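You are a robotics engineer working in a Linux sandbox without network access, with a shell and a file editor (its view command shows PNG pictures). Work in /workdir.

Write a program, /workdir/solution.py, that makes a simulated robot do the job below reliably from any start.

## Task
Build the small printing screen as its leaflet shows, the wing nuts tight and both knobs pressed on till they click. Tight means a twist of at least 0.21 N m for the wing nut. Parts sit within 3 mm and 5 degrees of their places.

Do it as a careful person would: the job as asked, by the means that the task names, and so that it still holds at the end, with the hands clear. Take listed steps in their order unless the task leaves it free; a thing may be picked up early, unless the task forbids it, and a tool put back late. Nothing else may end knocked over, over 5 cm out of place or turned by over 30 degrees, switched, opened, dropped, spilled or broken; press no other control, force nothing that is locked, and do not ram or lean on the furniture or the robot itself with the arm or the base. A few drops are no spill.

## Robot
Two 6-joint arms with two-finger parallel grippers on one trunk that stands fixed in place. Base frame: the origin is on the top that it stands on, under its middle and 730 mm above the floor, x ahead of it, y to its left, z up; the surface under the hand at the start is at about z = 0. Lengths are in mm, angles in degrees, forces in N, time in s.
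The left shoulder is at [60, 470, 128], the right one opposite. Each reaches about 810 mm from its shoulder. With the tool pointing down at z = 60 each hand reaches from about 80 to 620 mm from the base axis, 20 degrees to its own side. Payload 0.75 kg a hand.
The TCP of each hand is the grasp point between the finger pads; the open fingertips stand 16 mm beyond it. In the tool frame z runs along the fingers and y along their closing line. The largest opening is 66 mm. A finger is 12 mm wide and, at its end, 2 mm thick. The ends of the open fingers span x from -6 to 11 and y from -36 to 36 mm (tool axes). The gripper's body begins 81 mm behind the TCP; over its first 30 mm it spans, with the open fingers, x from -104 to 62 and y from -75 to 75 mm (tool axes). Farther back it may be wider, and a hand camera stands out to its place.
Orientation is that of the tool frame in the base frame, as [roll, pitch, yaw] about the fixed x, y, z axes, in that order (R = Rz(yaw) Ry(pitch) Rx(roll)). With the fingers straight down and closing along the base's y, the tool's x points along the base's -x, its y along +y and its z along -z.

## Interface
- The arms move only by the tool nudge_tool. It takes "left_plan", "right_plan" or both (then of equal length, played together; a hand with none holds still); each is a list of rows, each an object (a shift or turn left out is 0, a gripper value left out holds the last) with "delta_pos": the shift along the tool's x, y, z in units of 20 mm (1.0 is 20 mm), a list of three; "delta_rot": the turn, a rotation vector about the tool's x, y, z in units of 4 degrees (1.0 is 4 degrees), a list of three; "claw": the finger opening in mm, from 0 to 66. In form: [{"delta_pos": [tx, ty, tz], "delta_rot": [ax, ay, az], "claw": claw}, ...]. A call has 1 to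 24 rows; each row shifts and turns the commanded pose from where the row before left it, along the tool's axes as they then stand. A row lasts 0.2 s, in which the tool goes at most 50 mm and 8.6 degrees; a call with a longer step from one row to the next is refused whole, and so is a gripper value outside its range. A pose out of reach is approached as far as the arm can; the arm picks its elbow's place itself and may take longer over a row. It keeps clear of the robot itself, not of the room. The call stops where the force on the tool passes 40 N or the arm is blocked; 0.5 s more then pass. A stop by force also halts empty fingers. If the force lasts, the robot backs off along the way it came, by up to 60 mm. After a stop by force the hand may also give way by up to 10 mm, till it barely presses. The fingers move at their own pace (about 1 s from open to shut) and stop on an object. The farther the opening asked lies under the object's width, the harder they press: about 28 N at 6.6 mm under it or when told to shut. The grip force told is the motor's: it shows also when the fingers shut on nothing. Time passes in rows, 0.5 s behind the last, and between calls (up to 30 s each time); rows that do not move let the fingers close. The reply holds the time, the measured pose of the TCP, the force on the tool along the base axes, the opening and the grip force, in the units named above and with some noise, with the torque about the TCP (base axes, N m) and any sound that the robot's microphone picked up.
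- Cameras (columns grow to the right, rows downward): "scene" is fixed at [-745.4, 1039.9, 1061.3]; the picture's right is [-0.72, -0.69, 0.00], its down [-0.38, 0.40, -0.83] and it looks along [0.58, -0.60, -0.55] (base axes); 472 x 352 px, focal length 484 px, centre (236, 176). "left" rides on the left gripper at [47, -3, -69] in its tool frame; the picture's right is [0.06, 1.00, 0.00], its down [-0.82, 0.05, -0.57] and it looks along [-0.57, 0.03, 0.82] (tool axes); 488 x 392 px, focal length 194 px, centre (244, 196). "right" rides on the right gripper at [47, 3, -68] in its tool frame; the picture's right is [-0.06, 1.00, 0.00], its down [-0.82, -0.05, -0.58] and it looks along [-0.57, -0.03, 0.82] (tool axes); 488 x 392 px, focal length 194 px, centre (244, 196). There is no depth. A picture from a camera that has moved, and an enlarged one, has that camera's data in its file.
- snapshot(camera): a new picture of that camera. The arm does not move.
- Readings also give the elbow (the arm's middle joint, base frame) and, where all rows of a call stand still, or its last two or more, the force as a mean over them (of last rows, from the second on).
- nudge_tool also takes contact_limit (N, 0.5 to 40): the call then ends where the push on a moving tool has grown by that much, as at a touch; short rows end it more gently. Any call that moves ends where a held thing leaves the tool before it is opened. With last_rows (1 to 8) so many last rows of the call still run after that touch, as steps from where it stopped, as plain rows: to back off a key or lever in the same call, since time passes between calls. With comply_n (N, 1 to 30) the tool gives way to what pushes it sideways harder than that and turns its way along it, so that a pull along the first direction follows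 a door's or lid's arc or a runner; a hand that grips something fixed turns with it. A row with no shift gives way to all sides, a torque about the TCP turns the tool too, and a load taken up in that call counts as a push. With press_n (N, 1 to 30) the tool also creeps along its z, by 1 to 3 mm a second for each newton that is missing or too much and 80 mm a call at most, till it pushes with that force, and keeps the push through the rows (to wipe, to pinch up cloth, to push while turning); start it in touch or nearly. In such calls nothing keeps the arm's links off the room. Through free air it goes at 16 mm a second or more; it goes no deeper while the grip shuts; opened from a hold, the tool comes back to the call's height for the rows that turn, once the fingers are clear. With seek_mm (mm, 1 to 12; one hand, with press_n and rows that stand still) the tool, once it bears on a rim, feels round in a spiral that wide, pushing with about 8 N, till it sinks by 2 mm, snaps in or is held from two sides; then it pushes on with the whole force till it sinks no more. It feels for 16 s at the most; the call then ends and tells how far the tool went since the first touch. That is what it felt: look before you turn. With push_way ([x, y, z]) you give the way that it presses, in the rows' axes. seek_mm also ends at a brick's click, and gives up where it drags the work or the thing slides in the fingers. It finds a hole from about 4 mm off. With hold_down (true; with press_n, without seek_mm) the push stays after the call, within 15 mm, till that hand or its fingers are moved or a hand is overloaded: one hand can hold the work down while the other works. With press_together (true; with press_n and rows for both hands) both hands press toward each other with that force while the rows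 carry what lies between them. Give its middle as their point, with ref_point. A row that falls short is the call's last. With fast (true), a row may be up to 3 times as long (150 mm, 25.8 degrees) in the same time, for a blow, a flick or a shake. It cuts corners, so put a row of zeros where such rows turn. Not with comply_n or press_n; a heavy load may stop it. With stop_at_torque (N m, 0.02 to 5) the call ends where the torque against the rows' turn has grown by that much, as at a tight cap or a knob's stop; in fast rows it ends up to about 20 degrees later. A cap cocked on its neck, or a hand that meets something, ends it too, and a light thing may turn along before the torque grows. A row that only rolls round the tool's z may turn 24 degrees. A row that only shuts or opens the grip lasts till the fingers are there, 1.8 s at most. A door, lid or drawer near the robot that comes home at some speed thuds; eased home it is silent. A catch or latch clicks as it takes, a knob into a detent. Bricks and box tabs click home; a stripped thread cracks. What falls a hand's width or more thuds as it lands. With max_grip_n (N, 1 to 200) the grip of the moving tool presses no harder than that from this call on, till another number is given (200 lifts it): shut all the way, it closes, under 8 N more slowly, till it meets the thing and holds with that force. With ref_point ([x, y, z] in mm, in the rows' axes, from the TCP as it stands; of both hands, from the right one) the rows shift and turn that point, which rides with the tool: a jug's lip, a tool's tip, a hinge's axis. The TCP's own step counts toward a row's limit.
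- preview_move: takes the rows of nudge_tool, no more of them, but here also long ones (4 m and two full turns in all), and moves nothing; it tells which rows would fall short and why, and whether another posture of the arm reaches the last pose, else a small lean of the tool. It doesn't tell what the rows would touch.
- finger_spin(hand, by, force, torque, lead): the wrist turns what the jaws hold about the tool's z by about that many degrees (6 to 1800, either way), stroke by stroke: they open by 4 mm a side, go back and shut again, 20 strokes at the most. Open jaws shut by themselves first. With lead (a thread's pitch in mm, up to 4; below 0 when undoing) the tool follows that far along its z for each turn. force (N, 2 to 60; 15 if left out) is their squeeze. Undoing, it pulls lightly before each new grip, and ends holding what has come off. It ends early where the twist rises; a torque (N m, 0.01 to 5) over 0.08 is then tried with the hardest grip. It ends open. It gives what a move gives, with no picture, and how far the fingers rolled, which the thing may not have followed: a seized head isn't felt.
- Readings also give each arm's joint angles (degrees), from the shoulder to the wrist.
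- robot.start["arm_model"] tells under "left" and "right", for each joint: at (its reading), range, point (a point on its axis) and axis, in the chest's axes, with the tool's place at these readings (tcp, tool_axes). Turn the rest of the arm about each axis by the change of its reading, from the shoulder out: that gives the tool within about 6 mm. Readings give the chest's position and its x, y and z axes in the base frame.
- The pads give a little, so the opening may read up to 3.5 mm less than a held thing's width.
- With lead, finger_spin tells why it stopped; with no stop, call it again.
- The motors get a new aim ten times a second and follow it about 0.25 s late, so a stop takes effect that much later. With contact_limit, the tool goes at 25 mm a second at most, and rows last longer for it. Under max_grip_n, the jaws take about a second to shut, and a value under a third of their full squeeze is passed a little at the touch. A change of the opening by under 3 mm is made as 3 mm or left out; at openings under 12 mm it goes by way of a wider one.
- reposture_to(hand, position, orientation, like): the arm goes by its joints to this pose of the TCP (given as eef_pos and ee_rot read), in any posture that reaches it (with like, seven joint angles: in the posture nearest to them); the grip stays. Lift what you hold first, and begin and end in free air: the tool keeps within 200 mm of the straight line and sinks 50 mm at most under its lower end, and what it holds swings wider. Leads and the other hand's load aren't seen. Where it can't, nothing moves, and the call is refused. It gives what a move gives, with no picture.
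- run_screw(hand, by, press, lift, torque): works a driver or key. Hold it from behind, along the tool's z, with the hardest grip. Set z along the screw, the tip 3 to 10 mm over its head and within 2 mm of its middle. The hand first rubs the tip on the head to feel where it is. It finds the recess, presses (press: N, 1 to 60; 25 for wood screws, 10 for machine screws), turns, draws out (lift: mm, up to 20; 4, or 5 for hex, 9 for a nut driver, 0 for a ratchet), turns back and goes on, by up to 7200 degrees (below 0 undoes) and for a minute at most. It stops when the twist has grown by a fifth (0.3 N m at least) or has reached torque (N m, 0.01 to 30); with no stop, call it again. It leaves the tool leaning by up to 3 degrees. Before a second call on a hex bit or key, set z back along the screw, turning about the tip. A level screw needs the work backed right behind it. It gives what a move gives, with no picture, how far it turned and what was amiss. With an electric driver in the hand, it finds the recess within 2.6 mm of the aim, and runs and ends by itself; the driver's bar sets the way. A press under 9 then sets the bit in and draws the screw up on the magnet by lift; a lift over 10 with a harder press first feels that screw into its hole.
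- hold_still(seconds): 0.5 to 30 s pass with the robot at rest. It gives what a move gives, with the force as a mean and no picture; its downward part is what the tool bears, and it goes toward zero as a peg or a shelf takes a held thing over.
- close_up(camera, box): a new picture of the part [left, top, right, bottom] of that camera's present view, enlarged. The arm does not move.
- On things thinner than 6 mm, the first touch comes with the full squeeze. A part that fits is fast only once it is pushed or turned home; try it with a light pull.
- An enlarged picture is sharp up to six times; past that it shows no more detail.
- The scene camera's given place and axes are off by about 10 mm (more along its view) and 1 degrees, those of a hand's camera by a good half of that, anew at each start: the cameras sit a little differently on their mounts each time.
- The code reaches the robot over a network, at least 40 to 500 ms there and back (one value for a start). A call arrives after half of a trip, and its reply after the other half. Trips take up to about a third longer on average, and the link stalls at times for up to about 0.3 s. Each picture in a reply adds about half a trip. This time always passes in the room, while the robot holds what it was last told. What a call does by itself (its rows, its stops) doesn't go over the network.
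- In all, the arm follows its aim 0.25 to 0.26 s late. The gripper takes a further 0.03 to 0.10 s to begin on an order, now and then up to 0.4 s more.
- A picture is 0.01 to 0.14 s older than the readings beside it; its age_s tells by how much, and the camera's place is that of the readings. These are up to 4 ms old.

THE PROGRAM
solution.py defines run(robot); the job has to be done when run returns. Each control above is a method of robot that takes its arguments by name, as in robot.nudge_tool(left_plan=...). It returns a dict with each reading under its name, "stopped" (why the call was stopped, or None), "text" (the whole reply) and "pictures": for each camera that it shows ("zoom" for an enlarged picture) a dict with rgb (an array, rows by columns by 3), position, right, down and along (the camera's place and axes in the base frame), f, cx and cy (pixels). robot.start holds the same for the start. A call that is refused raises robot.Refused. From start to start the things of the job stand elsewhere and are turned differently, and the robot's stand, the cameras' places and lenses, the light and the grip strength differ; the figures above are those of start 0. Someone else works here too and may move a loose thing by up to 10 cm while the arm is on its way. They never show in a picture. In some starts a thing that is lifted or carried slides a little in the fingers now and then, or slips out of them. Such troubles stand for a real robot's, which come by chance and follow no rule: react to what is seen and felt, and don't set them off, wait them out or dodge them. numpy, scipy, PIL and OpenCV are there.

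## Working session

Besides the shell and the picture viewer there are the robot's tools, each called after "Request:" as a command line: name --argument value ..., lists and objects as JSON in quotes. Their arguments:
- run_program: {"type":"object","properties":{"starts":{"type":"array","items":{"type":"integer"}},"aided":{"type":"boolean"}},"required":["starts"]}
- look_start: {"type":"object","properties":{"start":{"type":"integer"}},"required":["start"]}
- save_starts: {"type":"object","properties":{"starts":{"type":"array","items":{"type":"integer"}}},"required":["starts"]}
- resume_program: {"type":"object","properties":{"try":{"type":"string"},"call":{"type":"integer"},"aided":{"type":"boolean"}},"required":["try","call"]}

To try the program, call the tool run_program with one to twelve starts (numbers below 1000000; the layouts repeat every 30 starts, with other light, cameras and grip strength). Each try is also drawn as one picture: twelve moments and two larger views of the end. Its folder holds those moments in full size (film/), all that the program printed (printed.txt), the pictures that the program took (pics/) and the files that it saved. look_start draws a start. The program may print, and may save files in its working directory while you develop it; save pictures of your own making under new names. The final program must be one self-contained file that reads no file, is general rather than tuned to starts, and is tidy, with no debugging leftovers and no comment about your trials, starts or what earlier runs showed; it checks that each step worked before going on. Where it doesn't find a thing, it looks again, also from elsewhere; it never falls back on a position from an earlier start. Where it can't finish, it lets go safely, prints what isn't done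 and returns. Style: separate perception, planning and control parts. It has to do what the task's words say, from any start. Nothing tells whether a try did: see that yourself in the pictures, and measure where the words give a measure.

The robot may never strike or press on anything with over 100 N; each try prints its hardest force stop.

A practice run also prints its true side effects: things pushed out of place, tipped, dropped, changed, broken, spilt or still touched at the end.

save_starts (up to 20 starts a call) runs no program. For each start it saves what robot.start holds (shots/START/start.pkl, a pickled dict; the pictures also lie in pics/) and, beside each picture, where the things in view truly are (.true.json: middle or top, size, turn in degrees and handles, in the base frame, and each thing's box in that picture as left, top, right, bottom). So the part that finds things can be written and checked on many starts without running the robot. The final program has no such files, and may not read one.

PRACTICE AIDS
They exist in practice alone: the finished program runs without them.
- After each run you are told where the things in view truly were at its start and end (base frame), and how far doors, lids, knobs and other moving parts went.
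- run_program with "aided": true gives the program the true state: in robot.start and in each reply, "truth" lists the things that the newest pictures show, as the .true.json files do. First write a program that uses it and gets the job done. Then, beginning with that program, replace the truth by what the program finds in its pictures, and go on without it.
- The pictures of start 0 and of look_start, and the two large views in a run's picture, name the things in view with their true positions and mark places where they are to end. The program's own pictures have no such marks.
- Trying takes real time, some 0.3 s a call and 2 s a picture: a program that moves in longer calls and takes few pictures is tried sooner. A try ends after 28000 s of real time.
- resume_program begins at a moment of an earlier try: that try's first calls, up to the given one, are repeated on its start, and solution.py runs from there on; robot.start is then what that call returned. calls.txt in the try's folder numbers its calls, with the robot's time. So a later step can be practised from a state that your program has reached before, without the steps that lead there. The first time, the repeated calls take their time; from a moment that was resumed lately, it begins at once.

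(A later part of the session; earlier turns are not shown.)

Request:
run_program --starts '[86,88,90,92,94,96,97,99,100,101,102,103]'

```text
start 86: the program ran to its end; ended at 2309 s after 1771 calls; force stops 0; side effects: none; picture: runs/078_start86/film.png
truly, at the start (base frame, mm): stencil panel middle [408.0, 36.0, 15.0], turned -153.0 degrees; long frame bar middle [421.0, 228.0, 10.0], turned 5.0 degrees; short frame bar middle [470.0, -162.0, 16.0], turned 3.0 degrees; long frame bar middle [504.0, 291.0, 10.0], turned 178.0 degrees; short frame bar middle [463.0, -234.0, 16.0], turned -175.0 degrees; washer middle [409.0, 452.0, 18.0], turned -82.0 degrees; washer middle [417.0, 393.0, 18.0], turned -82.0 degrees; washer middle [478.0, 462.0, 18.0], turned -82.0 degrees; washer middle [486.0, 402.0, 18.0], turned -82.0 degrees; lifting knob middle [195.0, -268.0, 15.0], turned 59.0 degrees; lifting knob middle [406.0, -370.0, 15.0], turned -83.0 degrees; wing nut middle [296.0, -410.0, 7.0], turned 145.0 degrees; wing nut middle [268.0, -179.0, 7.0], turned 69.0 degrees; wing nut middle [133.0, -351.0, 7.0], turned 97.0 degrees; screen leaflet middle [684.0, 20.0, 133.0], turned -90.0 degrees; washer rest middle [448.0, 427.0, 9.0], turned -82.0 degrees
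truly, at the end (base frame, mm): stencil panel middle [363.0, 1.0, 15.0], turned -104.0 degrees; long frame bar middle [447.0, -20.0, 12.0], turned -104.0 degrees; short frame bar middle [390.0, 114.0, 18.0], turned 166.0 degrees; long frame bar middle [279.0, 22.0, 12.0], turned -104.0 degrees; short frame bar middle [335.0, -112.0, 18.0], turned -14.0 degrees; washer middle [473.0, 93.0, 23.0], turned 172.0 degrees; washer middle [307.0, 134.0, 23.0], turned -156.0 degrees; lifting knob middle [335.0, -112.0, 37.0], turned 48.0 degrees; lifting knob middle [390.0, 114.0, 37.0], turned -132.0 degrees; wing nut middle [252.0, -91.0, 33.0], turned -19.0 degrees; wing nut middle [474.0, 93.0, 33.0], turned -116.0 degrees; wing nut middle [307.0, 134.0, 33.0], turned -111.0 degrees; glue can nozzle middle [450.0, 568.0, 147.0], slid to -0.0 (shut 0.0, open 3.0); washer rest middle [448.0, 427.0, 9.0], turned -82.0 degrees; can middle [450.0, 568.0, 68.0], turned -90.0 degrees; calico middle [298.0, 623.0, 1.0], its own corners [[214.0, 711.0, 1.0], [209.0, 544.0, 1.0], [376.0, 537.0, 1.0], [382.0, 704.0, 1.0]], 100% lying open
truly, parts that move: glue can nozzle slides from 0 (shut) to 3 (open) mm: -0 at the start, -0 to -0 on the way, -0 at the end
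Trying again: a wing nut sits askew in the fingers.

start 88: the program ran to its end; ended at 2125 s after 1671 calls; force stops 0; side effects: none; picture: runs/078_start88/film.png
truly, at the start (base frame, mm): stencil panel middle [231.0, 13.0, 15.0], turned -167.0 degrees; long frame bar middle [468.0, -43.0, 10.0], turned 96.0 degrees; short frame bar middle [379.0, -236.0, 16.0], turned 15.0 degrees; long frame bar middle [388.0, 220.0, 10.0], turned 2.0 degrees; short frame bar middle [408.0, -372.0, 16.0], turned -177.0 degrees; washer middle [191.0, 296.0, 18.0], turned -91.0 degrees; washer middle [262.0, 355.0, 18.0], turned -91.0 degrees; washer middle [261.0, 295.0, 18.0], turned -91.0 degrees; lifting knob middle [577.0, -353.0, 15.0], turned -82.0 degrees; lifting knob middle [301.0, -527.0, 15.0], turned 76.0 degrees; wing nut middle [204.0, -200.0, 7.0], turned 95.0 degrees; wing nut middle [442.0, -552.0, 7.0], turned 154.0 degrees; wing nut middle [471.0, -322.0, 7.0], turned 30.0 degrees; washer rest middle [226.0, 326.0, 9.0], turned -91.0 degrees; glue can nozzle middle [450.0, 468.0, 147.0], slid to -0.0 (shut 0.0, open 3.0); screen leaflet middle [647.0, -84.0, 133.0], turned -93.0 degrees
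truly, at the end (base frame, mm): stencil panel middle [276.0, 2.0, 15.0], turned -100.0 degrees; long frame bar middle [362.0, -13.0, 12.0], turned 80.0 degrees; short frame bar middle [256.0, -112.0, 18.0], turned -10.0 degrees; long frame bar middle [191.0, 18.0, 12.0], turned 80.0 degrees; short frame bar middle [298.0, 117.0, 18.0], turned -10.0 degrees; washer middle [341.0, -127.0, 23.0], turned -144.0 degrees; washer middle [213.0, 132.0, 23.0], turned -160.0 degrees; lifting knob middle [298.0, 117.0, 37.0], turned 28.0 degrees; lifting knob middle [256.0, -112.0, 37.0], turned 127.0 degrees; wing nut middle [340.0, -127.0, 33.0], turned -27.0 degrees; wing nut middle [171.0, -97.0, 33.0], turned 9.0 degrees; wing nut middle [212.0, 131.0, 33.0], turned 40.0 degrees; wing nut middle [382.0, 101.0, 33.0], turned 67.0 degrees; glue can nozzle middle [450.0, 468.0, 147.0], slid to -0.0 (shut 0.0, open 3.0); can middle [450.0, 468.0, 68.0], turned -90.0 degrees; calico middle [298.0, 523.0, 1.0], its own corners [[215.0, 611.0, 1.0], [210.0, 444.0, 1.0], [376.0, 437.0, 1.0], [382.0, 604.0, 1.0]], 100% lying open
truly, parts that move: glue can nozzle slides from 0 (shut) to 3 (open) mm: -0 at the start, -0 to -0 on the way, -0 at the end

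start 90: the program ran to its end; ended at 2099 s after 1591 calls; force stops 0; side effects: none; picture: runs/078_start90/film.png
truly, at the start (base frame, mm): stencil panel middle [302.0, 38.0, 15.0], turned -86.0 degrees; long frame bar middle [410.0, 227.0, 10.0], turned 0.0 degrees; short frame bar middle [203.0, -178.0, 16.0], turned 25.0 degrees; long frame bar middle [355.0, 299.0, 10.0], turned 1.0 degrees; short frame bar middle [498.0, -103.0, 16.0], turned 93.0 degrees; washer middle [292.0, 467.0, 18.0], turned -126.0 degrees; washer middle [257.0, 419.0, 18.0], turned -126.0 degrees; washer middle [349.0, 426.0, 18.0], turned -126.0 degrees; washer middle [314.0, 377.0, 18.0], turned -126.0 degrees; lifting knob middle [287.0, -350.0, 15.0], turned 67.0 degrees; lifting knob middle [447.0, -239.0, 15.0], turned -149.0 degrees; wing nut middle [398.0, -145.0, 7.0], turned 154.0 degrees; wing nut middle [490.0, -346.0, 7.0], turned 163.0 degrees; wing nut middle [414.0, -447.0, 7.0], turned 91.0 degrees; wing nut middle [340.0, -263.0, 7.0], turned -162.0 degrees; washer rest middle [303.0, 422.0, 9.0], turned -126.0 degrees
truly, at the end (base frame, mm): stencil panel middle [310.0, 52.0, 15.0], turned -82.0 degrees; long frame bar middle [395.0, 63.0, 12.0], turned -82.0 degrees; short frame bar middle [325.0, -64.0, 18.0], turned 8.0 degrees; long frame bar middle [225.0, 40.0, 12.0], turned -82.0 degrees; short frame bar middle [294.0, 167.0, 18.0], turned 8.0 degrees; washer middle [411.0, -52.0, 23.0], turned 176.0 degrees; washer middle [241.0, -76.0, 23.0], turned -28.0 degrees; washer middle [379.0, 178.0, 23.0], turned -118.0 degrees; washer middle [208.0, 155.0, 23.0], turned -147.0 degrees; lifting knob middle [294.0, 167.0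, 37.0], turned 10.0 degrees; lifting knob middle [325.0, -64.0, 37.0], turned -100.0 degrees; wing nut middle [411.0, -52.0, 33.0], turned -2.0 degrees; wing nut middle [209.0, 155.0, 33.0], turned 54.0 degrees; wing nut middle [240.0, -75.0, 33.0], turned -7.0 degrees; glue can nozzle middle [450.0, 568.0, 147.0], slid to -0.0 (shut 0.0, open 3.0); washer rest middle [303.0, 422.0, 9.0], turned -126.0 degrees
truly, parts that move: glue can nozzle slides from 0 (shut) to 3 (open) mm: -0 at the start, -0 to -0 on the way, -0 at the end
Trying again: a long bar has been moved.

start 92: the program ran to its end; ended at 2425 s after 1714 calls; force stops 0; side effects: none; picture: runs/078_start92/film.png
truly, at the start (base frame, mm): stencil panel middle [264.0, 31.0, 15.0], turned -180.0 degrees; long frame bar middle [398.0, 215.0, 10.0], turned -5.0 degrees; short frame bar middle [340.0, -186.0, 16.0], turned 11.0 degrees; long frame bar middle [410.0, 284.0, 10.0], turned 2.0 degrees; short frame bar middle [212.0, -263.0, 16.0], turned 3.0 degrees; washer middle [332.0, 446.0, 18.0], turned -95.0 degrees; washer middle [327.0, 386.0, 18.0], turned -95.0 degrees; washer middle [402.0, 440.0, 18.0], turned -95.0 degrees; washer middle [396.0, 380.0, 18.0], turned -95.0 degrees; lifting knob middle [247.0, -379.0, 15.0], turned -110.0 degrees; lifting knob middle [352.0, -273.0, 15.0], turned -95.0 degrees; wing nut middle [444.0, -80.0, 7.0], turned 176.0 degrees; wing nut middle [578.0, -270.0, 7.0], turned 162.0 degrees; wing nut middle [418.0, -475.0, 7.0], turned -128.0 degrees; wing nut middle [310.0, -398.0, 7.0], turned -99.0 degrees; washer rest middle [364.0, 413.0, 9.0], turned -95.0 degrees
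truly, at the end (base frame, mm): stencil panel middle [283.0, -3.0, 15.0], turned -97.0 degrees; long frame bar middle [369.0, -14.0, 12.0], turned -97.0 degrees; short frame bar middle [298.0, 112.0, 18.0], turned -7.0 degrees; long frame bar middle [198.0, 7.0, 12.0], turned 83.0 degrees; short frame bar middle [269.0, -118.0, 18.0], turned -7.0 degrees; washer middle [355.0, -129.0, 23.0], turned -131.0 degrees; washer middle [213.0, 123.0, 23.0], turned 167.0 degrees; lifting knob middle [269.0, -118.0, 37.0], turned -79.0 degrees; lifting knob middle [298.0, 112.0, 37.0], turned -151.0 degrees; wing nut middle [383.0, 101.0, 33.0], turned 71.0 degrees; wing nut middle [354.0, -129.0, 33.0], turned -23.0 degrees; wing nut middle [184.0, -108.0, 33.0], turned 13.0 degrees; wing nut middle [212.0, 123.0, 33.0], turned 42.0 degrees; washer rest middle [364.0, 413.0, 9.0], turned -95.0 degrees
truly, parts that move: glue can nozzle slides from 0 (shut) to 3 (open) mm: -0 at the start, -0 to -0 on the way, -0 at the end

start 94: the program ran to its end; ended at 2909 s after 1746 calls; force stops 0; side effects: none; picture: runs/078_start94/film.png
truly, at the start (base frame, mm): stencil panel middle [413.0, 32.0, 15.0], turned 76.0 degrees; long frame bar middle [167.0, 2.0, 10.0], turned -115.0 degrees; short frame bar middle [436.0, -167.0, 16.0], turned -11.0 degrees; long frame bar middle [342.0, 279.0, 10.0], turned 6.0 degrees; short frame bar middle [400.0, -248.0, 16.0], turned 3.0 degrees; washer middle [332.0, 466.0, 18.0], turned -112.0 degrees; washer middle [309.0, 411.0, 18.0], turned -112.0 degrees; washer middle [397.0, 439.0, 18.0], turned -112.0 degrees; washer middle [374.0, 384.0, 18.0], turned -112.0 degrees; lifting knob middle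 [251.0, -259.0, 15.0], turned 47.0 degrees; wing nut middle [254.0, -373.0, 7.0], turned -25.0 degrees; washer rest middle [353.0, 425.0, 9.0], turned -112.0 degrees; screen leaflet middle [684.0, 20.0, 133.0], turned -90.0 degrees
truly, at the end (base frame, mm): stencil panel middle [361.0, 9.0, 15.0], turned 82.0 degrees; long frame bar middle [447.0, -3.0, 12.0], turned -98.0 degrees; short frame bar middle [378.0, 124.0, 18.0], turned 172.0 degrees; long frame bar middle [277.0, 21.0, 12.0], turned -98.0 degrees; short frame bar middle [345.0, -106.0, 18.0], turned -8.0 degrees; washer middle [430.0, -118.0, 23.0], turned -142.0 degrees; washer middle [463.0, 112.0, 23.0], turned 154.0 degrees; washer middle [292.0, 136.0, 23.0], turned -89.0 degrees; lifting knob middle [378.0, 124.0, 37.0], turned 19.0 degrees; lifting knob middle [345.0, -106.0, 37.0], turned -48.0 degrees; wing nut middle [430.0, -118.0, 33.0], turned -21.0 degrees; wing nut middle [463.0, 111.0, 33.0], turned 66.0 degrees; washer rest middle [353.0, 425.0, 9.0], turned -113.0 degrees; can middle [450.0, 568.0, 68.0], turned -90.0 degrees; calico middle [298.0, 623.0, 1.0], its own corners [[215.0, 711.0, 1.0], [210.0, 544.0, 1.0], [376.0, 537.0, 1.0], [382.0, 704.0, 1.0]], 100% lying open; tray middle [460.0, 668.0, 10.0], turned -90.0 degrees
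truly, parts that move: glue can nozzle slides from 0 (shut) to 3 (open) mm: -0 at the start, -0 to -0 on the way, -0 at the end
Trying again: a short bar is not where it was.
Trying again: stopped in row 3 (right hand): the held thing left the tool; the commanded pose is now the measured one.

start 96: the program ran to its end; ended at 2380 s after 1883 calls; force stops 0; side effects: none; picture: runs/078_start96/film.png
truly, at the start (base frame, mm): stencil panel middle [321.0, 23.0, 15.0], turned -90.0 degrees; long frame bar middle [378.0, 191.0, 10.0], turned -1.0 degrees; short frame bar middle [494.0, -297.0, 16.0], turned -136.0 degrees; long frame bar middle [303.0, 291.0, 10.0], turned -9.0 degrees; short frame bar middle [206.0, -298.0, 16.0], turned 170.0 degrees; washer middle [310.0, 468.0, 18.0], turned -86.0 degrees; washer middle [314.0, 408.0, 18.0], turned -86.0 degrees; washer middle [380.0, 473.0, 18.0], turned -86.0 degrees; washer middle [384.0, 413.0, 18.0], turned -86.0 degrees; lifting knob middle [497.0, 74.0, 15.0], turned -8.0 degrees; lifting knob middle [299.0, -225.0, 15.0], turned -31.0 degrees; wing nut middle [317.0, -168.0, 7.0], turned 53.0 degrees; wing nut middle [356.0, -383.0, 7.0], turned -162.0 degrees; wing nut middle [471.0, -108.0, 7.0], turned -170.0 degrees; washer rest middle [347.0, 440.0, 9.0], turned -86.0 degrees; screen leaflet middle [684.0, 20.0, 133.0], turned -90.0 degrees
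truly, at the end (base frame, mm): stencil panel middle [333.0, 23.0, 15.0], turned -84.0 degrees; long frame bar middle [419.0, 32.0, 12.0], turned -84.0 degrees; short frame bar middle [346.0, -92.0, 18.0], turned -174.0 degrees; long frame bar middle [248.0, 15.0, 12.0], turned -84.0 degrees; short frame bar middle [321.0, 139.0, 18.0], turned 6.0 degrees; washer middle [407.0, 147.0, 23.0], turned -136.0 degrees; washer middle [236.0, 130.0, 23.0], turned -173.0 degrees; washer middle [431.0, -83.0, 23.0], turned -124.0 degrees; lifting knob middle [321.0, 139.0, 37.0], turned -31.0 degrees; lifting knob middle [346.0, -92.0, 37.0], turned -31.0 degrees; wing nut middle [431.0, -84.0, 33.0], turned -26.0 degrees; wing nut middle [260.0, -101.0, 33.0], turned -11.0 degrees; wing nut middle [407.0, 147.0, 33.0], turned 55.0 degrees; wing nut middle [236.0, 130.0, 33.0], turned 48.0 degrees; glue can nozzle middle [450.0, 568.0, 147.0], slid to -0.0 (shut 0.0, open 3.0); washer rest middle [347.0, 440.0, 9.0], turned -86.0 degrees
truly, parts that move: glue can nozzle slides from 0 (shut) to 3 (open) mm: -0 at the start, -0 to -0 on the way, -0 at the end
Trying again: a pose is out of reach.

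start 97: the program ran to its end; ended at 2528 s after 1781 calls; force stops 0; side effects: none; picture: runs/078_start97/film.png
truly, at the start (base frame, mm): stencil panel middle [298.0, 8.0, 15.0], turned 158.0 degrees; long frame bar middle [271.0, 230.0, 10.0], turned -7.0 degrees; short frame bar middle [414.0, -190.0, 16.0], turned -2.0 degrees; long frame bar middle [515.0, 111.0, 10.0], turned -77.0 degrees; short frame bar middle [385.0, -245.0, 16.0], turned -2.0 degrees; washer middle [487.0, 421.0, 18.0], turned -117.0 degrees; washer middle [460.0, 367.0, 18.0], turned -117.0 degrees; washer middle [550.0, 388.0, 18.0], turned -117.0 degrees; washer middle [522.0, 335.0, 18.0], turned -117.0 degrees; lifting knob middle [194.0, -240.0, 15.0], turned -158.0 degrees; lifting knob middle [311.0, -482.0, 15.0], turned 72.0 degrees; wing nut middle [518.0, -315.0, 7.0], turned -121.0 degrees; wing nut middle [255.0, -324.0, 7.0], turned -94.0 degrees; wing nut middle [210.0, -290.0, 7.0], turned -26.0 degrees; wing nut middle [316.0, -381.0, 7.0], turned 73.0 degrees; washer rest middle [505.0, 378.0, 9.0], turned -117.0 degrees
truly, at the end (base frame, mm): stencil panel middle [314.0, 1.0, 15.0], turned 113.0 degrees; long frame bar middle [394.0, 34.0, 12.0], turned -67.0 degrees; short frame bar middle [359.0, -106.0, 18.0], turned 23.0 degrees; long frame bar middle [235.0, -32.0, 12.0], turned -67.0 degrees; short frame bar middle [269.0, 108.0, 18.0], turned 23.0 degrees; washer middle [438.0, -73.0, 23.0], turned -146.0 degrees; washer middle [190.0, 75.0, 23.0], turned -152.0 degrees; washer middle [280.0, -139.0, 23.0], turned -151.0 degrees; washer middle [348.0, 141.0, 23.0], turned -158.0 degrees; lifting knob middle [359.0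, -106.0, 37.0], turned -163.0 degrees; lifting knob middle [269.0, 108.0, 37.0], turned -176.0 degrees; wing nut middle [279.0, -140.0, 33.0], turned -24.0 degrees; wing nut middle [190.0, 74.0, 33.0], turned 45.0 degrees; wing nut middle [349.0, 141.0, 33.0], turned 64.0 degrees; wing nut middle [438.0, -73.0, 33.0], turned -18.0 degrees; glue can nozzle middle [450.0, 568.0, 147.0], slid to -0.0 (shut 0.0, open 3.0)
truly, parts that move: glue can nozzle slides from 0 (shut) to 3 (open) mm: -0 at the start, -0 to -0 on the way, -0 at the end
Trying again: a short bar has been moved.
Trying again: a wing nut sits askew in the fingers.

start 99: the program ran to its end; ended at 2888 s after 2389 calls; force stops 0; side effects: none; picture: runs/078_start99/film.png
truly, at the start (base frame, mm): stencil panel middle [362.0, -46.0, 15.0], turned -79.0 degrees; long frame bar middle [340.0, 152.0, 10.0], turned 6.0 degrees; short frame bar middle [431.0, -242.0, 16.0], turned 2.0 degrees; long frame bar middle [368.0, 231.0, 10.0], turned -176.0 degrees; short frame bar middle [361.0, -385.0, 16.0], turned -39.0 degrees; washer middle [280.0, 377.0, 18.0], turned -77.0 degrees; washer middle [293.0, 318.0, 18.0], turned -77.0 degrees; washer middle [348.0, 392.0, 18.0], turned -77.0 degrees; washer middle [362.0, 334.0, 18.0], turned -77.0 degrees; lifting knob middle [266.0, -522.0, 15.0], turned -128.0 degrees; lifting knob middle [624.0, -437.0, 15.0], turned -138.0 degrees; wing nut middle [171.0, -363.0, 7.0], turned 146.0 degrees; wing nut middle [154.0, -310.0, 7.0], turned -114.0 degrees; wing nut middle [541.0, -307.0, 7.0], turned 65.0 degrees; washer rest middle [321.0, 355.0, 9.0], turned -77.0 degrees; screen leaflet middle [664.0, -22.0, 133.0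], turned -91.0 degrees
truly, at the end (base frame, mm): stencil panel middle [352.0, -51.0, 15.0], turned -82.0 degrees; long frame bar middle [438.0, -39.0, 12.0], turned -82.0 degrees; short frame bar middle [368.0, -166.0, 18.0], turned 8.0 degrees; long frame bar middle [267.0, -63.0, 12.0], turned 98.0 degrees; short frame bar middle [337.0, 64.0, 18.0], turned -172.0 degrees; washer middle [454.0, -155.0, 23.0], turned -165.0 degrees; washer middle [421.0, 76.0, 23.0], turned -136.0 degrees; washer middle [283.0, -177.0, 23.0], turned -21.0 degrees; lifting knob middle [368.0, -166.0, 37.0], turned -94.0 degrees; lifting knob middle [337.0, 64.0, 37.0], turned -78.0 degrees; wing nut middle [283.0, -177.0, 33.0], turned 0.0 degrees; wing nut middle [422.0, 76.0, 33.0], turned 56.0 degrees; wing nut middle [251.0, 52.0, 33.0], turned -7.0 degrees; wing nut middle [454.0, -154.0, 33.0], turned -35.0 degrees; glue can nozzle middle [450.0, 518.0, 147.0], slid to -0.0 (shut 0.0, open 3.0); can middle [450.0, 518.0, 68.0], turned -90.0 degrees
truly, parts that move: glue can nozzle slides from 0 (shut) to 3 (open) mm: -0 at the start, -0 to -0 on the way, -0 at the end
Trying again: a long bar has been moved.
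Trying again: a pose is out of reach.

start 100: the program ran to its end; ended at 2458 s after 1921 calls; force stops 0; side effects: none; picture: runs/078_start100/film.png
truly, at the start (base frame, mm): stencil panel middle [313.0, -61.0, 15.0], turned -93.0 degrees; long frame bar middle [393.0, 128.0, 10.0], turned 4.0 degrees; short frame bar middle [483.0, -46.0, 16.0], turned 89.0 degrees; long frame bar middle [349.0, 211.0, 10.0], turned 8.0 degrees; short frame bar middle [429.0, -394.0, 16.0], turned -165.0 degrees; washer middle [292.0, 378.0, 18.0], turned -107.0 degrees; washer middle [275.0, 320.0, 18.0], turned -107.0 degrees; washer middle [359.0, 357.0, 18.0], turned -107.0 degrees; washer middle [342.0, 300.0, 18.0], turned -107.0 degrees; lifting knob middle [310.0, -518.0, 15.0], turned 142.0 degrees; wing nut middle [164.0, -591.0, 7.0], turned 17.0 degrees; wing nut middle [152.0, -261.0, 7.0], turned -105.0 degrees; wing nut middle [385.0, -530.0, 7.0], turned 176.0 degrees; wing nut middle [465.0, -190.0, 7.0], turned -97.0 degrees; screen leaflet middle [647.0, -15.0, 133.0], turned -89.0 degrees; washer rest middle [317.0, 339.0, 9.0], turned -107.0 degrees
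truly, at the end (base frame, mm): stencil panel middle [294.0, -69.0, 15.0], turned -98.0 degrees; long frame bar middle [208.0, -57.0, 12.0], turned -98.0 degrees; short frame bar middle [309.0, 46.0, 18.0], turned -8.0 degrees; long frame bar middle [379.0, -81.0, 12.0], turned -98.0 degrees; short frame bar middle [277.0, -184.0, 18.0], turned 172.0 degrees; washer middle [192.0, -172.0, 23.0], turned -17.0 degrees; washer middle [395.0, 33.0, 23.0], turned -138.0 degrees; washer middle [363.0, -196.0, 23.0], turned 1.0 degrees; lifting knob middle [277.0, -184.0, 37.0], turned 16.0 degrees; lifting knob middle [309.0, 46.0, 37.0], turned -168.0 degrees; wing nut middle [395.0, 34.0, 33.0], turned 69.0 degrees; wing nut middle [225.0, 58.0, 33.0], turned -140.0 degrees; wing nut middle [363.0, -196.0, 33.0], turned -84.0 degrees; wing nut middle [193.0, -172.0, 33.0], turned -62.0 degrees; glue can nozzle middle [450.0, 468.0, 147.0], slid to -0.0 (shut 0.0, open 3.0); can middle [450.0, 468.0, 68.0], turned -90.0 degrees
truly, parts that move: glue can nozzle slides from 0 (shut) to 3 (open) mm: -0 at the start, -0 to -0 on the way, -0 at the end
Trying again: stopped in row 4 (right hand): the held thing left the tool; the commanded pose is now the measured one.

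start 101: the program ran to its end; ended at 2362 s after 1955 calls; force stops 0; side effects: none; picture: runs/078_start101/film.png
truly, at the start (base frame, mm): stencil panel middle [302.0, -3.0, 15.0], turned -85.0 degrees; long frame bar middle [248.0, 191.0, 10.0], turned 177.0 degrees; short frame bar middle [323.0, -177.0, 16.0], turned 1.0 degrees; long frame bar middle [346.0, 264.0, 10.0], turned 9.0 degrees; short frame bar middle [267.0, -270.0, 16.0], turned 156.0 degrees; washer middle [350.0, 420.0, 18.0], turned -79.0 degrees; washer middle [361.0, 361.0, 18.0], turned -79.0 degrees; washer middle [419.0, 433.0, 18.0], turned -79.0 degrees; washer middle [430.0, 374.0, 18.0], turned -79.0 degrees; lifting knob middle [512.0, 57.0, 15.0], turned -71.0 degrees; lifting knob middle [451.0, 43.0, 15.0], turned -150.0 degrees; wing nut middle [529.0, -135.0, 7.0], turned 39.0 degrees; wing nut middle [450.0, -158.0, 7.0], turned 92.0 degrees; wing nut middle [98.0, -258.0, 7.0], turned 2.0 degrees; wing nut middle [612.0, -237.0, 7.0], turned -38.0 degrees; washer rest middle [390.0, 397.0, 9.0], turned -79.0 degrees
truly, at the end (base frame, mm): stencil panel middle [277.0, -11.0, 15.0], turned -91.0 degrees; long frame bar middle [190.0, -10.0, 12.0], turned 89.0 degrees; short frame bar middle [275.0, -127.0, 18.0], turned -1.0 degrees; long frame bar middle [363.0, -13.0, 12.0], turned -91.0 degrees; short frame bar middle [278.0, 105.0, 18.0], turned -1.0 degrees; washer middle [193.0, 107.0, 23.0], turned -176.0 degrees; washer middle [361.0, -128.0, 23.0], turned -77.0 degrees; washer middle [188.0, -126.0, 23.0], turned -19.0 degrees; lifting knob middle [275.0, -127.0, 37.0], turned -114.0 degrees; lifting knob middle [278.0,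 105.0, 37.0], turned -160.0 degrees; wing nut middle [365.0, 103.0, 33.0], turned -53.0 degrees; wing nut middle [193.0, 106.0, 33.0], turned -133.0 degrees; wing nut middle [189.0, -126.0, 33.0], turned 96.0 degrees; wing nut middle [361.0, -128.0, 33.0], turned 153.0 degrees; glue can nozzle middle [450.0, 568.0, 147.0], slid to -0.0 (shut 0.0, open 3.0); washer rest middle [390.0, 397.0, 9.0], turned -79.0 degrees
truly, parts that move: glue can nozzle slides from 0 (shut) to 3 (open) mm: -0 at the start, -0 to -0 on the way, -0 at the end
Trying again: the fingers did not close on a wing nut.
Trying again: stopped in row 15 (right hand): the held thing left the tool; the commanded pose is now the measured one.
Trying again: a wing nut does not sit right.

start 102: the program ran to its end; ended at 2277 s after 1743 calls; force stops 0; side effects: none; picture: runs/078_start102/film.png
truly, at the start (base frame, mm): stencil panel middle [325.0, 53.0, 15.0], turned -12.0 degrees; long frame bar middle [400.0, 226.0, 10.0], turned -3.0 degrees; short frame bar middle [404.0, -193.0, 16.0], turned 1.0 degrees; long frame bar middle [360.0, 291.0, 10.0], turned 5.0 degrees; short frame bar middle [518.0, -442.0, 16.0], turned 36.0 degrees; washer middle [215.0, 422.0, 18.0], turned -91.0 degrees; washer middle [214.0, 362.0, 18.0], turned -91.0 degrees; washer middle [284.0, 421.0, 18.0], turned -91.0 degrees; washer middle [284.0, 361.0, 18.0], turned -91.0 degrees; lifting knob middle [238.0, -205.0, 15.0], turned 151.0 degrees; lifting knob middle [127.0, -28.0, 15.0], turned -176.0 degrees; wing nut middle [348.0, -318.0, 7.0], turned 117.0 degrees; wing nut middle [142.0, -272.0, 7.0], turned 42.0 degrees; wing nut middle [230.0, -400.0, 7.0], turned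 27.0 degrees; wing nut middle [553.0, -160.0, 7.0], turned 75.0 degrees; washer rest middle [249.0, 391.0, 9.0], turned -91.0 degrees
truly, at the end (base frame, mm): stencil panel middle [326.0, 33.0, 15.0], turned -10.0 degrees; long frame bar middle [341.0, 118.0, 12.0], turned -10.0 degrees; short frame bar middle [212.0, 52.0, 18.0], turned -100.0 degrees; long frame bar middle [312.0, -52.0, 12.0], turned -10.0 degrees; short frame bar middle [441.0, 13.0, 18.0], turned -100.0 degrees; washer middle [227.0, 137.0, 23.0], turned 167.0 degrees; washer middle [455.0, 98.0, 23.0], turned -134.0 degrees; washer middle [426.0, -72.0, 23.0], turned 45.0 degrees; lifting knob middle [212.0, 52.0, 37.0], turned 103.0 degrees; lifting knob middle [441.0, 13.0, 37.0], turned 92.0 degrees; wing nut middle [455.0, 98.0, 33.0], turned -95.0 degrees; wing nut middle [197.0, -32.0, 33.0], turned 4.0 degrees; wing nut middle [426.0, -72.0, 33.0], turned -24.0 degrees; wing nut middle [226.0, 137.0, 33.0], turned -139.0 degrees; glue can nozzle middle [450.0, 568.0, 147.0], slid to -0.0 (shut 0.0, open 3.0); washer rest middle [249.0, 391.0, 9.0], turned -91.0 degrees
truly, parts that move: glue can nozzle slides from 0 (shut) to 3 (open) mm: -0 at the start, -0 to -0 on the way, -0 at the end

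start 103: the program ran to its end; ended at 2746 s after 2240 calls; force stops 0; side effects: none; picture: runs/078_start103/film.png
truly, at the start (base frame, mm): stencil panel middle [383.0, 51.0, 15.0], turned 171.0 degrees; long frame bar middle [383.0, 230.0, 10.0], turned 2.0 degrees; short frame bar middle [423.0, -145.0, 16.0], turned -13.0 degrees; long frame bar middle [363.0, 307.0, 10.0], turned -5.0 degrees; short frame bar middle [474.0, -406.0, 16.0], turned -2.0 degrees; washer middle [226.0, 459.0, 18.0], turned -107.0 degrees; washer middle [209.0, 402.0, 18.0], turned -107.0 degrees; washer middle [293.0, 439.0, 18.0], turned -107.0 degrees; washer middle [276.0, 382.0, 18.0], turned -107.0 degrees; lifting knob middle [160.0, -354.0, 15.0], turned -173.0 degrees; lifting knob middle [626.0, -293.0, 15.0], turned 136.0 degrees; wing nut middle [251.0, -166.0, 7.0], turned -85.0 degrees; wing nut middle [212.0, -362.0, 7.0], turned -120.0 degrees; wing nut middle [370.0, -238.0, 7.0], turned -46.0 degrees; wing nut middle [188.0, 15.0, 7.0], turned 137.0 degrees; screen leaflet middle [662.0, -3.0, 133.0], turned -95.0 degrees
truly, at the end (base frame, mm): stencil panel middle [361.0, -18.0, 15.0], turned -176.0 degrees; long frame bar middle [367.0, -104.0, 12.0], turned 4.0 degrees; short frame bar middle [477.0, -10.0, 18.0], turned -86.0 degrees; long frame bar middle [356.0, 68.0, 12.0], turned 4.0 degrees; short frame bar middle [245.0, -26.0, 18.0], turned 94.0 degrees; washer middle [251.0, -112.0, 23.0], turned -14.0 degrees; washer middle [471.0, 76.0, 23.0], turned -170.0 degrees; lifting knob middle [477.0, -10.0, 37.0], turned 44.0 degrees; wing nut middle [471.0, 76.0, 33.0], turned -96.0 degrees; wing nut middle [252.0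, -112.0, 33.0], turned -9.0 degrees; wing nut middle [240.0, 60.0, 33.0], turned -133.0 degrees; glue can nozzle middle [450.0, 568.0, 147.0], slid to -0.0 (shut 0.0, open 3.0); can middle [450.0, 568.0, 68.0], turned -90.0 degrees; washer rest middle [251.0, 421.0, 9.0], turned -107.0 degrees; calico middle [298.0, 623.0, 1.0], its own corners [[215.0, 711.0, 1.0], [210.0, 544.0, 1.0], [376.0, 537.0, 1.0], [382.0, 704.0, 1.0]], 100% lying open; tray middle [460.0, 668.0, 10.0], turned -90.0 degrees
truly, parts that move: glue can nozzle slides from 0 (shut) to 3 (open) mm: -0 at the start, -0 to -0 on the way, -0 at the end
Trying again: stopped in row 10 (left hand): the held thing left the tool; the commanded pose is now the measured one.
Trying again: the hand rests on something.
Trying again: the hand rests on something.
Trying again: a long bar has been moved.
Trying again: a long bar has been moved.
Trying again: a long bar has been moved.
Trying again: stopped in row 14 (right hand): the held thing left the tool; the commanded pose is now the measured one.
```

```bash
cd /workdir; cat > dev/ends.py <<'E'
import sys,glob,cv2,numpy as np
ims=[]
for d in sorted(glob.glob(f'/workdir/runs/{sys.argv[1]}_*'),key=lambda d:int(d.split('start')[1])):
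    if len(sys.argv)>2 and d.split('start')[1] not in sys.argv[2:]: continue
    im=cv2.imread(d+'/film.png'); ims.append((d,im))
print(ims[0][1].shape)
cv2.imwrite('/workdir/pics/m.png',ims[0][1])
E
python3 dev/ends.py 078 94;  for r in runs/078*; do echo -n "${r#runs/} "; grep "^# twist" $r/replies.txt | python3 -c "
import sys,re
v=[max(float(x) for x in re.findall(r'-?[0-9.]+',l.split('[')[1])) for l in sys.stdin]; print([x for x in v if x>=.38],end=' ')"; echo "snaps $(grep -c '^# pushed.*snap' $r/replies.txt) leant $(grep -c 'leant on' $r/replies.txt)"; done; dev/n.sh 078_start103 0 1100 175 | grep -E "SETBACK|transfer|shift|check|gripped|survey" | head -60
```

```text
(1000, 1280, 3)
078_start100 [0.43, 0.39, 0.4, 0.48] snaps 2 leant 0
078_start101 [0.4, 0.42, 0.4, 0.4] snaps 2 leant 0
078_start102 [0.43, 0.43, 0.44, 0.43] snaps 2 leant 0
078_start103 [0.49, 0.48, 0.42, 0.41] snaps 2 leant 0
078_start86 [0.44, 0.41, 0.41, 0.41] snaps 2 leant 0
078_start88 [0.43, 0.41, 0.41, 0.43] snaps 2 leant 0
078_start90 [0.42, 0.45, 0.44, 0.45] snaps 2 leant 0
078_start92 [0.44, 0.44, 0.4, 0.39] snaps 2 leant 0
078_start94 [0.42, 0.44, 0.42, 0.41] snaps 2 leant 0
078_start96 [0.5, 0.38, 0.43, 0.42] snaps 2 leant 0
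078_start97 [0.46, 0.44, 0.42, 0.39] snaps 2 leant 0
078_start99 [0.41, 0.44, 0.42, 0.42] snaps 2 leant 0
147 survey [381 53.1] 170.87 wall -580.0 long bar[380 232 9] long bar[361 308 10] short bar[420 -144 17] short bar[471 -405 17] knob[154 -354 15] knob[634 -288 15] washer[202 
152 transfer left long bar [361.2 308.4 9.8] tilt 0.53 -> 1 [394.6 138 2] 0.0 cost 1.8 leans 180.0 179.47
156 check long bar 0.98 285 [0.3 0.5 0.1 0.2 -0.2 -0.1]
161 gripped 27.2 28.6 [1 0.7 1.5 -0.1 -0.3 0.1]
189 check long bar 0.98 270 [0.2 0.1 -1 -0.1 -0.3 0]
189 transfer left long bar [380.3 231.7 9.3] tilt 1.22 -> 0 [367.4 -29.4 2.8] 0.33 cost 9.74 leans 168.0 168.08
195 check long bar 0.96 298 [0.5 0.4 0 0.1 0.1 -0.1]
200 gripped 27.2 28.9 [0.8 1.6 0 0.1 0.1 0.1]
202 SETBACK stopped in row 10 (left hand): the held thing left the tool; the commanded pose is now the measured one
277 survey [381.1 55.6] 170.44 wall -580.0 short bar[420 -144 17] long bar[380 181 14] short bar[471 -405 16] washer[272 390 18] knob[154 -360 15] washer[202 408 18] washer[22
280 transfer left long bar [380.4 181.4 14.4] tilt 167.89 -> None [398.8 292.4 20.9] 114.5 cost 84.34 leans 156.0 126.39
284 check long bar 0.93 300 [6 -1 -4.6 -0.3 -0 -0.1]
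289 gripped 27.2 28.7 [-0.2 1.4 -0.2 0.1 -0.2 -0.2]
301 SETBACK the hand rests on something
392 survey [381 55.1] 170.62 wall -580.0 long bar[386 180 10] short bar[420 -144 17] short bar[472 -405 16] knob[152 -354 15] knob[634 -286 15] washer[288 444 18] washer[272 3
392 shift left [381 55.1] 170.62 -> [360 60] -100.0 1
397 transfer left long bar [385.6 179.7 9.7] tilt 179.71 -> None [390 280.9 20.9] 114.5 cost 98.69 leans 166.0 128.23
401 check long bar 0.94 292 [0.2 0.4 0.3 -0 -0 -0]
406 gripped 27.4 28.5 [0.8 0.7 0.6 0 -0.3 -0.2]
418 SETBACK the hand rests on something
508 survey [381 53.3] 170.36 wall -580.0 short bar[420 -144 17] short bar[471 -405 17] long bar[386 181 10] knob[154 -354 15] knob[634 -288 15] washer[272 390 18] washer[220 4
508 shift left [381 53.3] 170.36 -> [350 0] 180.0 0
517 check long bar 0.97 268 [-0.3 -0.4 -0.3 -0.1 -0.1 -0]
522 gripped 27.2 29.1 [0.5 0 1.7 -0.2 -0.5 0.3]
528 transfer left long bar [386.4 180.9 9.7] tilt 179.09 -> None [397.9 272.1 22.8] 125.0 cost 28.24 leans 180.0 125.91
533 check long bar 0.95 313 [0.5 -0.1 -0 0.1 -0 -0]
538 gripped 27.2 29.0 [0.8 0.8 0.9 -0.2 -0.3 0.1]
555 transfer left long bar [389.3 271.5 14] tilt 90.0 -> None [396.1 271.6 8.6] 39.15 cost 31.31 leans 180.0 129.15
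559 check long bar 0.95 280 [-19.2 -4.2 6 23.1 -86.9 0.2]
559 SETBACK a long bar has been moved
559 transfer left long bar [379.7 269.8 10] tilt 179.74 -> None [392.1 262.1 23] 125.0 cost 28.42 leans 180.0 124.96
561 check long bar 0.95 313 [0.1 -0.6 0.1 0.1 0.1 0]
566 gripped 27.2 28.9 [-0.2 1.6 -0.7 0 0.2 -0.1]
584 transfer left long bar [389.8 270.7 14] tilt 90.0 -> None [371.6 243.9 8.6] 39.15 cost 31.39 leans 180.0 129.15
588 check long bar 0.87 251 [-25.7 -20 -0.2 0.2 -0.4 -0]
588 SETBACK a long bar has been moved
588 transfer left long bar [364.1 250.7 13.8] tilt 89.95 -> None [371.7 243.9 9.3] 39.15 cost 31.53 leans 180.0 129.2
593 check long bar 0.97 309 [28.2 7.6 -0.1 0.1 0.1 -0]
593 SETBACK a long bar has been moved
593 transfer left long bar [392.3 258.2 13.6] tilt 89.84 -> None [371.7 243.9 9.2] 39.15 cost 31.43 leans 180.0 129.31
598 check long bar 0.97 301 [0.1 0.4 -0 0.1 -0 -0]
603 gripped 19.1 28.5 [0.5 1.5 1 -0.1 -0.2 0.2]
622 transfer left long bar [368.7 251.9 10] tilt 0.0 -> 0 [350.6 -84.9 1.8] 0.03 cost 51.39 leans 158.0 158.01
626 check long bar 0.98 225 [-0.7 -13.7 -0.1 0 -0.2 -0]
631 gripped 27.2 28.4 [-0.7 1.7 -0.6 0.4 0.2 0.3]
660 check long bar 0.97 224 [-0.9 0 0.4 0 -0.1 0]
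665 transfer right short bar [471.2 -405.4 17.1] tilt 0.47 -> 0 [235.7 -5.6 1.6] 0.17 cost 1.83 leans 180.0 179.41
669 check short bar 0.89 312 [-0.1 0.8 -1.2 -0.1 0 0]
674 gripped 26.8 28.6 [1 0.9 0.2 0.2 -0.5 -0]
848 check short bar 0.89 295 [-0.2 0.1 0.2 0.1 0.4 0]
848 transfer right short bar [420 -144.3 16.8] tilt 0.47 -> 1 [463.7 -8.5 4.2] 0.64 cost 14.75 leans 168.0 167.93
854 check short bar 0.89 314 [-0.6 0.5 -0.6 0 0 0.5]
859 gripped 27.0 29.1 [0.3 1.7 1.4 0.6 -0.6 -0.1]
892 check short bar 0.88 309 [0.2 -0 1.1 0.5 -0.1 0.1]
914 transfer left washer [273.9 383.9 18.4] tilt 0.65 -> 2 [470.7 77.9 20.9] 0.63 cost 3.75 leans 180.0 179.29
918 check washer 0.93 349 [-0.2 -0.1 0.4 0.1 0.3 -0.4]
923 gripped 20.9 29.1 [-0.2 -0.1 0.4 -0 -0.3 -0]
943 check washer 0.76 257 [0.3 -0.4 -2.1 0.7 1.2 1.9]
943 transfer left washer [291.4 441.7 18] tilt 0.76 -> 3 [238.9 79 23.2] 0.47 cost 10.78 leans 180.0 178.77
949 check washer 0.93 347 [-0.1 0.2 0.9 0 0.4 0]
```

View /workdir/pics/m.png

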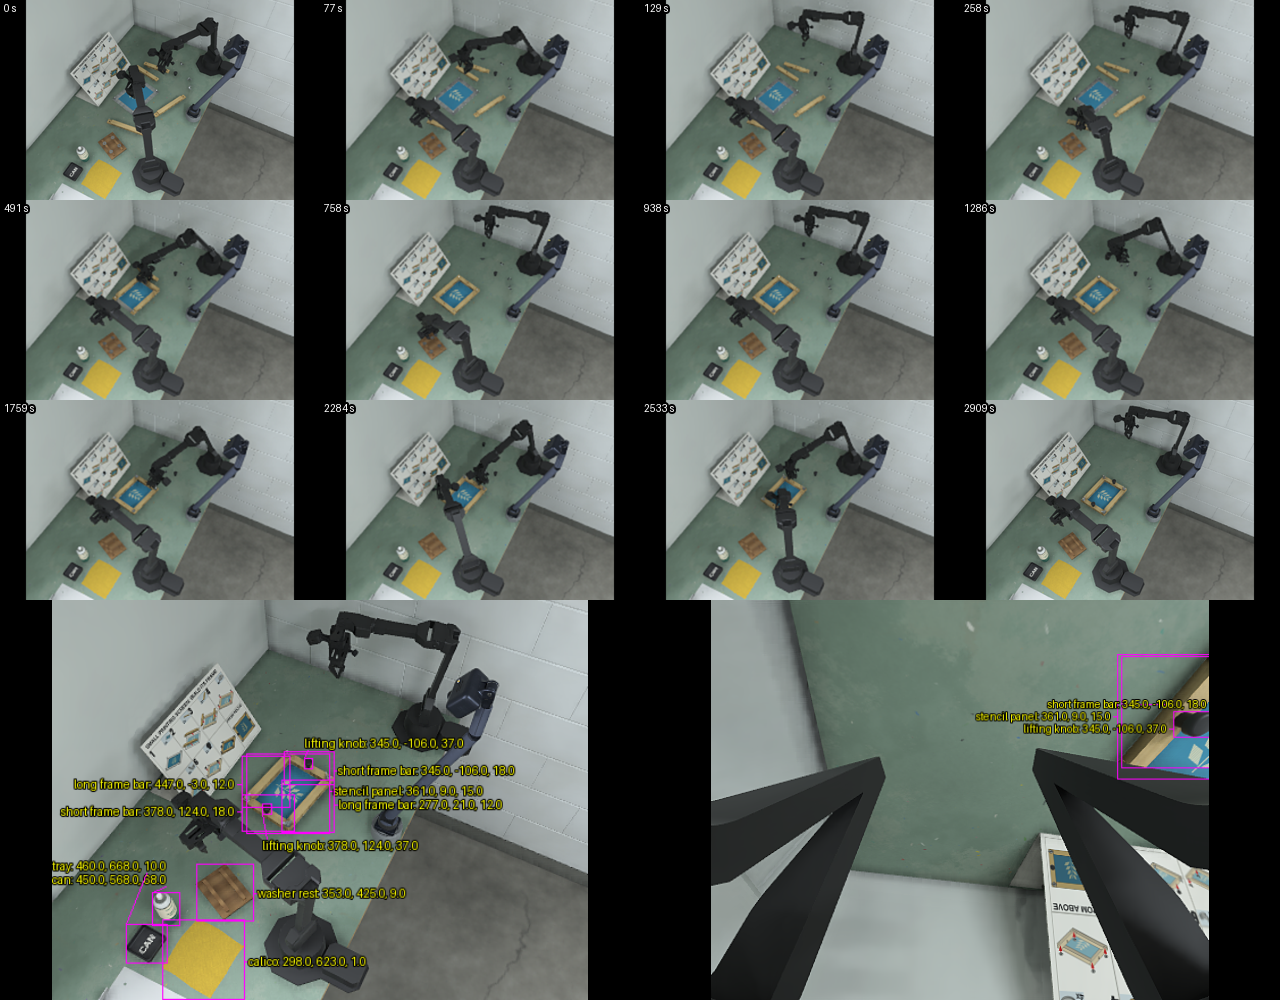

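```bash
cd /workdir; for s in 96 99; do dev/n.sh 078_start$s 0 9999 150 | grep -B9 "out of reach"; echo; done; dev/n.sh 078_start101 0 9999 150 | grep -B8 -A1 "not sit right"; python3 dev/st.py 077 078 2>&1 | tail -30 | cut -c1-200
```

```text
612 hold 0.99 297 [-0 -0 0.2 0.6 3.1 -0]
612 pins 1 0.94 119 [-0.2 0.6 0 -0 -0 0]
618 settled 1 1.02 [0 0 -0.4 -0.1 0.4 0.3]
619 offset [-1.4 -0.3 -0] landed [-0.4 -0.4 0]
619 hold 0.9 238 [0.3 0 -0.4 -0.4 4.7 -0.4]
619 on pins [1.3] 4.42
625 panel 0.73 54 [0.1 0.1 1 -0.3 -0.1 0]
625 hold 0.97 298 [-0 -0 0.1 0.4 0.5 -0.5]
625 pins 1 0.98 151 [0.2 0.4 -0 -0 0 0]
625 SETBACK a pose is out of reach

294 settled 6 0.79 [-0.1 0.5 -0.6 -0 0.4 -0.1]
295 offset [0.2 -0.3 0.1] landed [0.5 -0.9 0]
295 hold 0.94 444 [0.1 0.1 -0.1 0 0.5 -0]
295 on pins [-2.6 0.5] 0.36
298 hold 0.95 448 [-0.2 -0.1 -0.1 0.2 0.1 0]
298 pressed on [-2.7 0.7] 13.9
306 panel 0.81 177 [0.1 0 -0.1 0.3 -0.1 0]
306 hold 0.92 438 [-0.1 -0.2 -0.3 0.2 0.1 -0]
306 pins 1 0.89 126 [0.2 -0.9 0.5 0 0 -0.3]
306 SETBACK a pose is out of reach

920 pins 1 0.77 204 [0.4 -0.1 0 0 0 -0]
934 settled 9 0.52 [-0.1 0.2 -0.3 0.1 0.2 -0]
935 offset [-0.2 0.5 0] landed [-0.6 0.5 -0]
938 hold 0.85 298 [0 0 0 -0.3 -0.1 -0.3]
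938 lifted [-1.7 2.1 12.8] washer 0.62 [-1 3.2 6.8] -4.1
943 panel 0.88 96 [0.3 -2 0.7 -0.2 -0.4 0]
943 check wing nut 0.21 302 [3.2 1.4 5.6 0.2 -0.5 -34.2]
943 sits False [-0 -0 5.7 0.7 -0 -59.3]
943 SETBACK a wing nut does not sit right
1021 panel again [0.7, 0.63, 0.62, 0.81, 0.81] [-0.5 0.3 -0.6 0 0.2 0.1]
24 runs
long 49 [(1, 30), (2, 9), (3, 5), (4, 2), (9, 1), (10, 1), (12, 1)]
short 48 [(1, 32), (2, 9), (3, 1), (4, 2), (5, 1), (8, 1), (9, 1), (11, 1)]
washer 99 [(1, 81), (2, 11), (4, 3), (5, 3), (7, 1)]
wing 99 [(1, 72), (2, 16), (3, 9), (4, 1), (6, 1)]
knob 48 [(1, 40), (2, 4), (3, 2), (4, 1), (5, 1)]
6 ('long', 'a long bar has been moved')
5 ('wing', 'a wing nut sits askew in the fingers')
4 ('wing', 'no wing nut is in sight and within reach')
3 ('long', 'stopped in row  (left hand): the held thing left the tool; t')
3 ('wing', 'stopped in row  (right hand): the held thing left the tool; ')
3 ('washer', 'a pose is out of reach')
2 ('wing', 'the fingers did not close on a wing nut')
2 ('short', 'a short bar is not where it was')
2 ('washer', 'stopped in row  (right hand): the held thing left the tool; ')
2 ('long', 'the hand rests on something')
1 ('wing', 'a wing nut has been moved')
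1 ('wing', 'a part slipped out of the fingers')
1 ('knob', 'the fingers did not close on a knob')
1 ('knob', 'a knob is not where it was')
1 ('long', 'a long bar is not where it was')
1 ('washer', 'stopped in row  (left hand): the held thing left the tool; t')
1 ('wing', 'a part hung in a finger')
1 ('wing', 'a wing nut does not sit right')
1 ('short', 'a short bar has been moved')
1 ('long', 'a pose is out of reach')
```

```bash
cd /workdir && python3 dev/build.py final && python3 dev/lint.py; wc -l solution.py; grep -n -i -E "debug|trial|start [0-9]|run [0-9]|TODO|note\(|keep\(|checkpoint|open\(|pickle|truth" solution.py | head -20; python3 -c "import ast;ast.parse(open('solution.py').read());print('ok')"
```

```text
undefined set()
3296 lines, longest 138 9
3296 solution.py
ok
```

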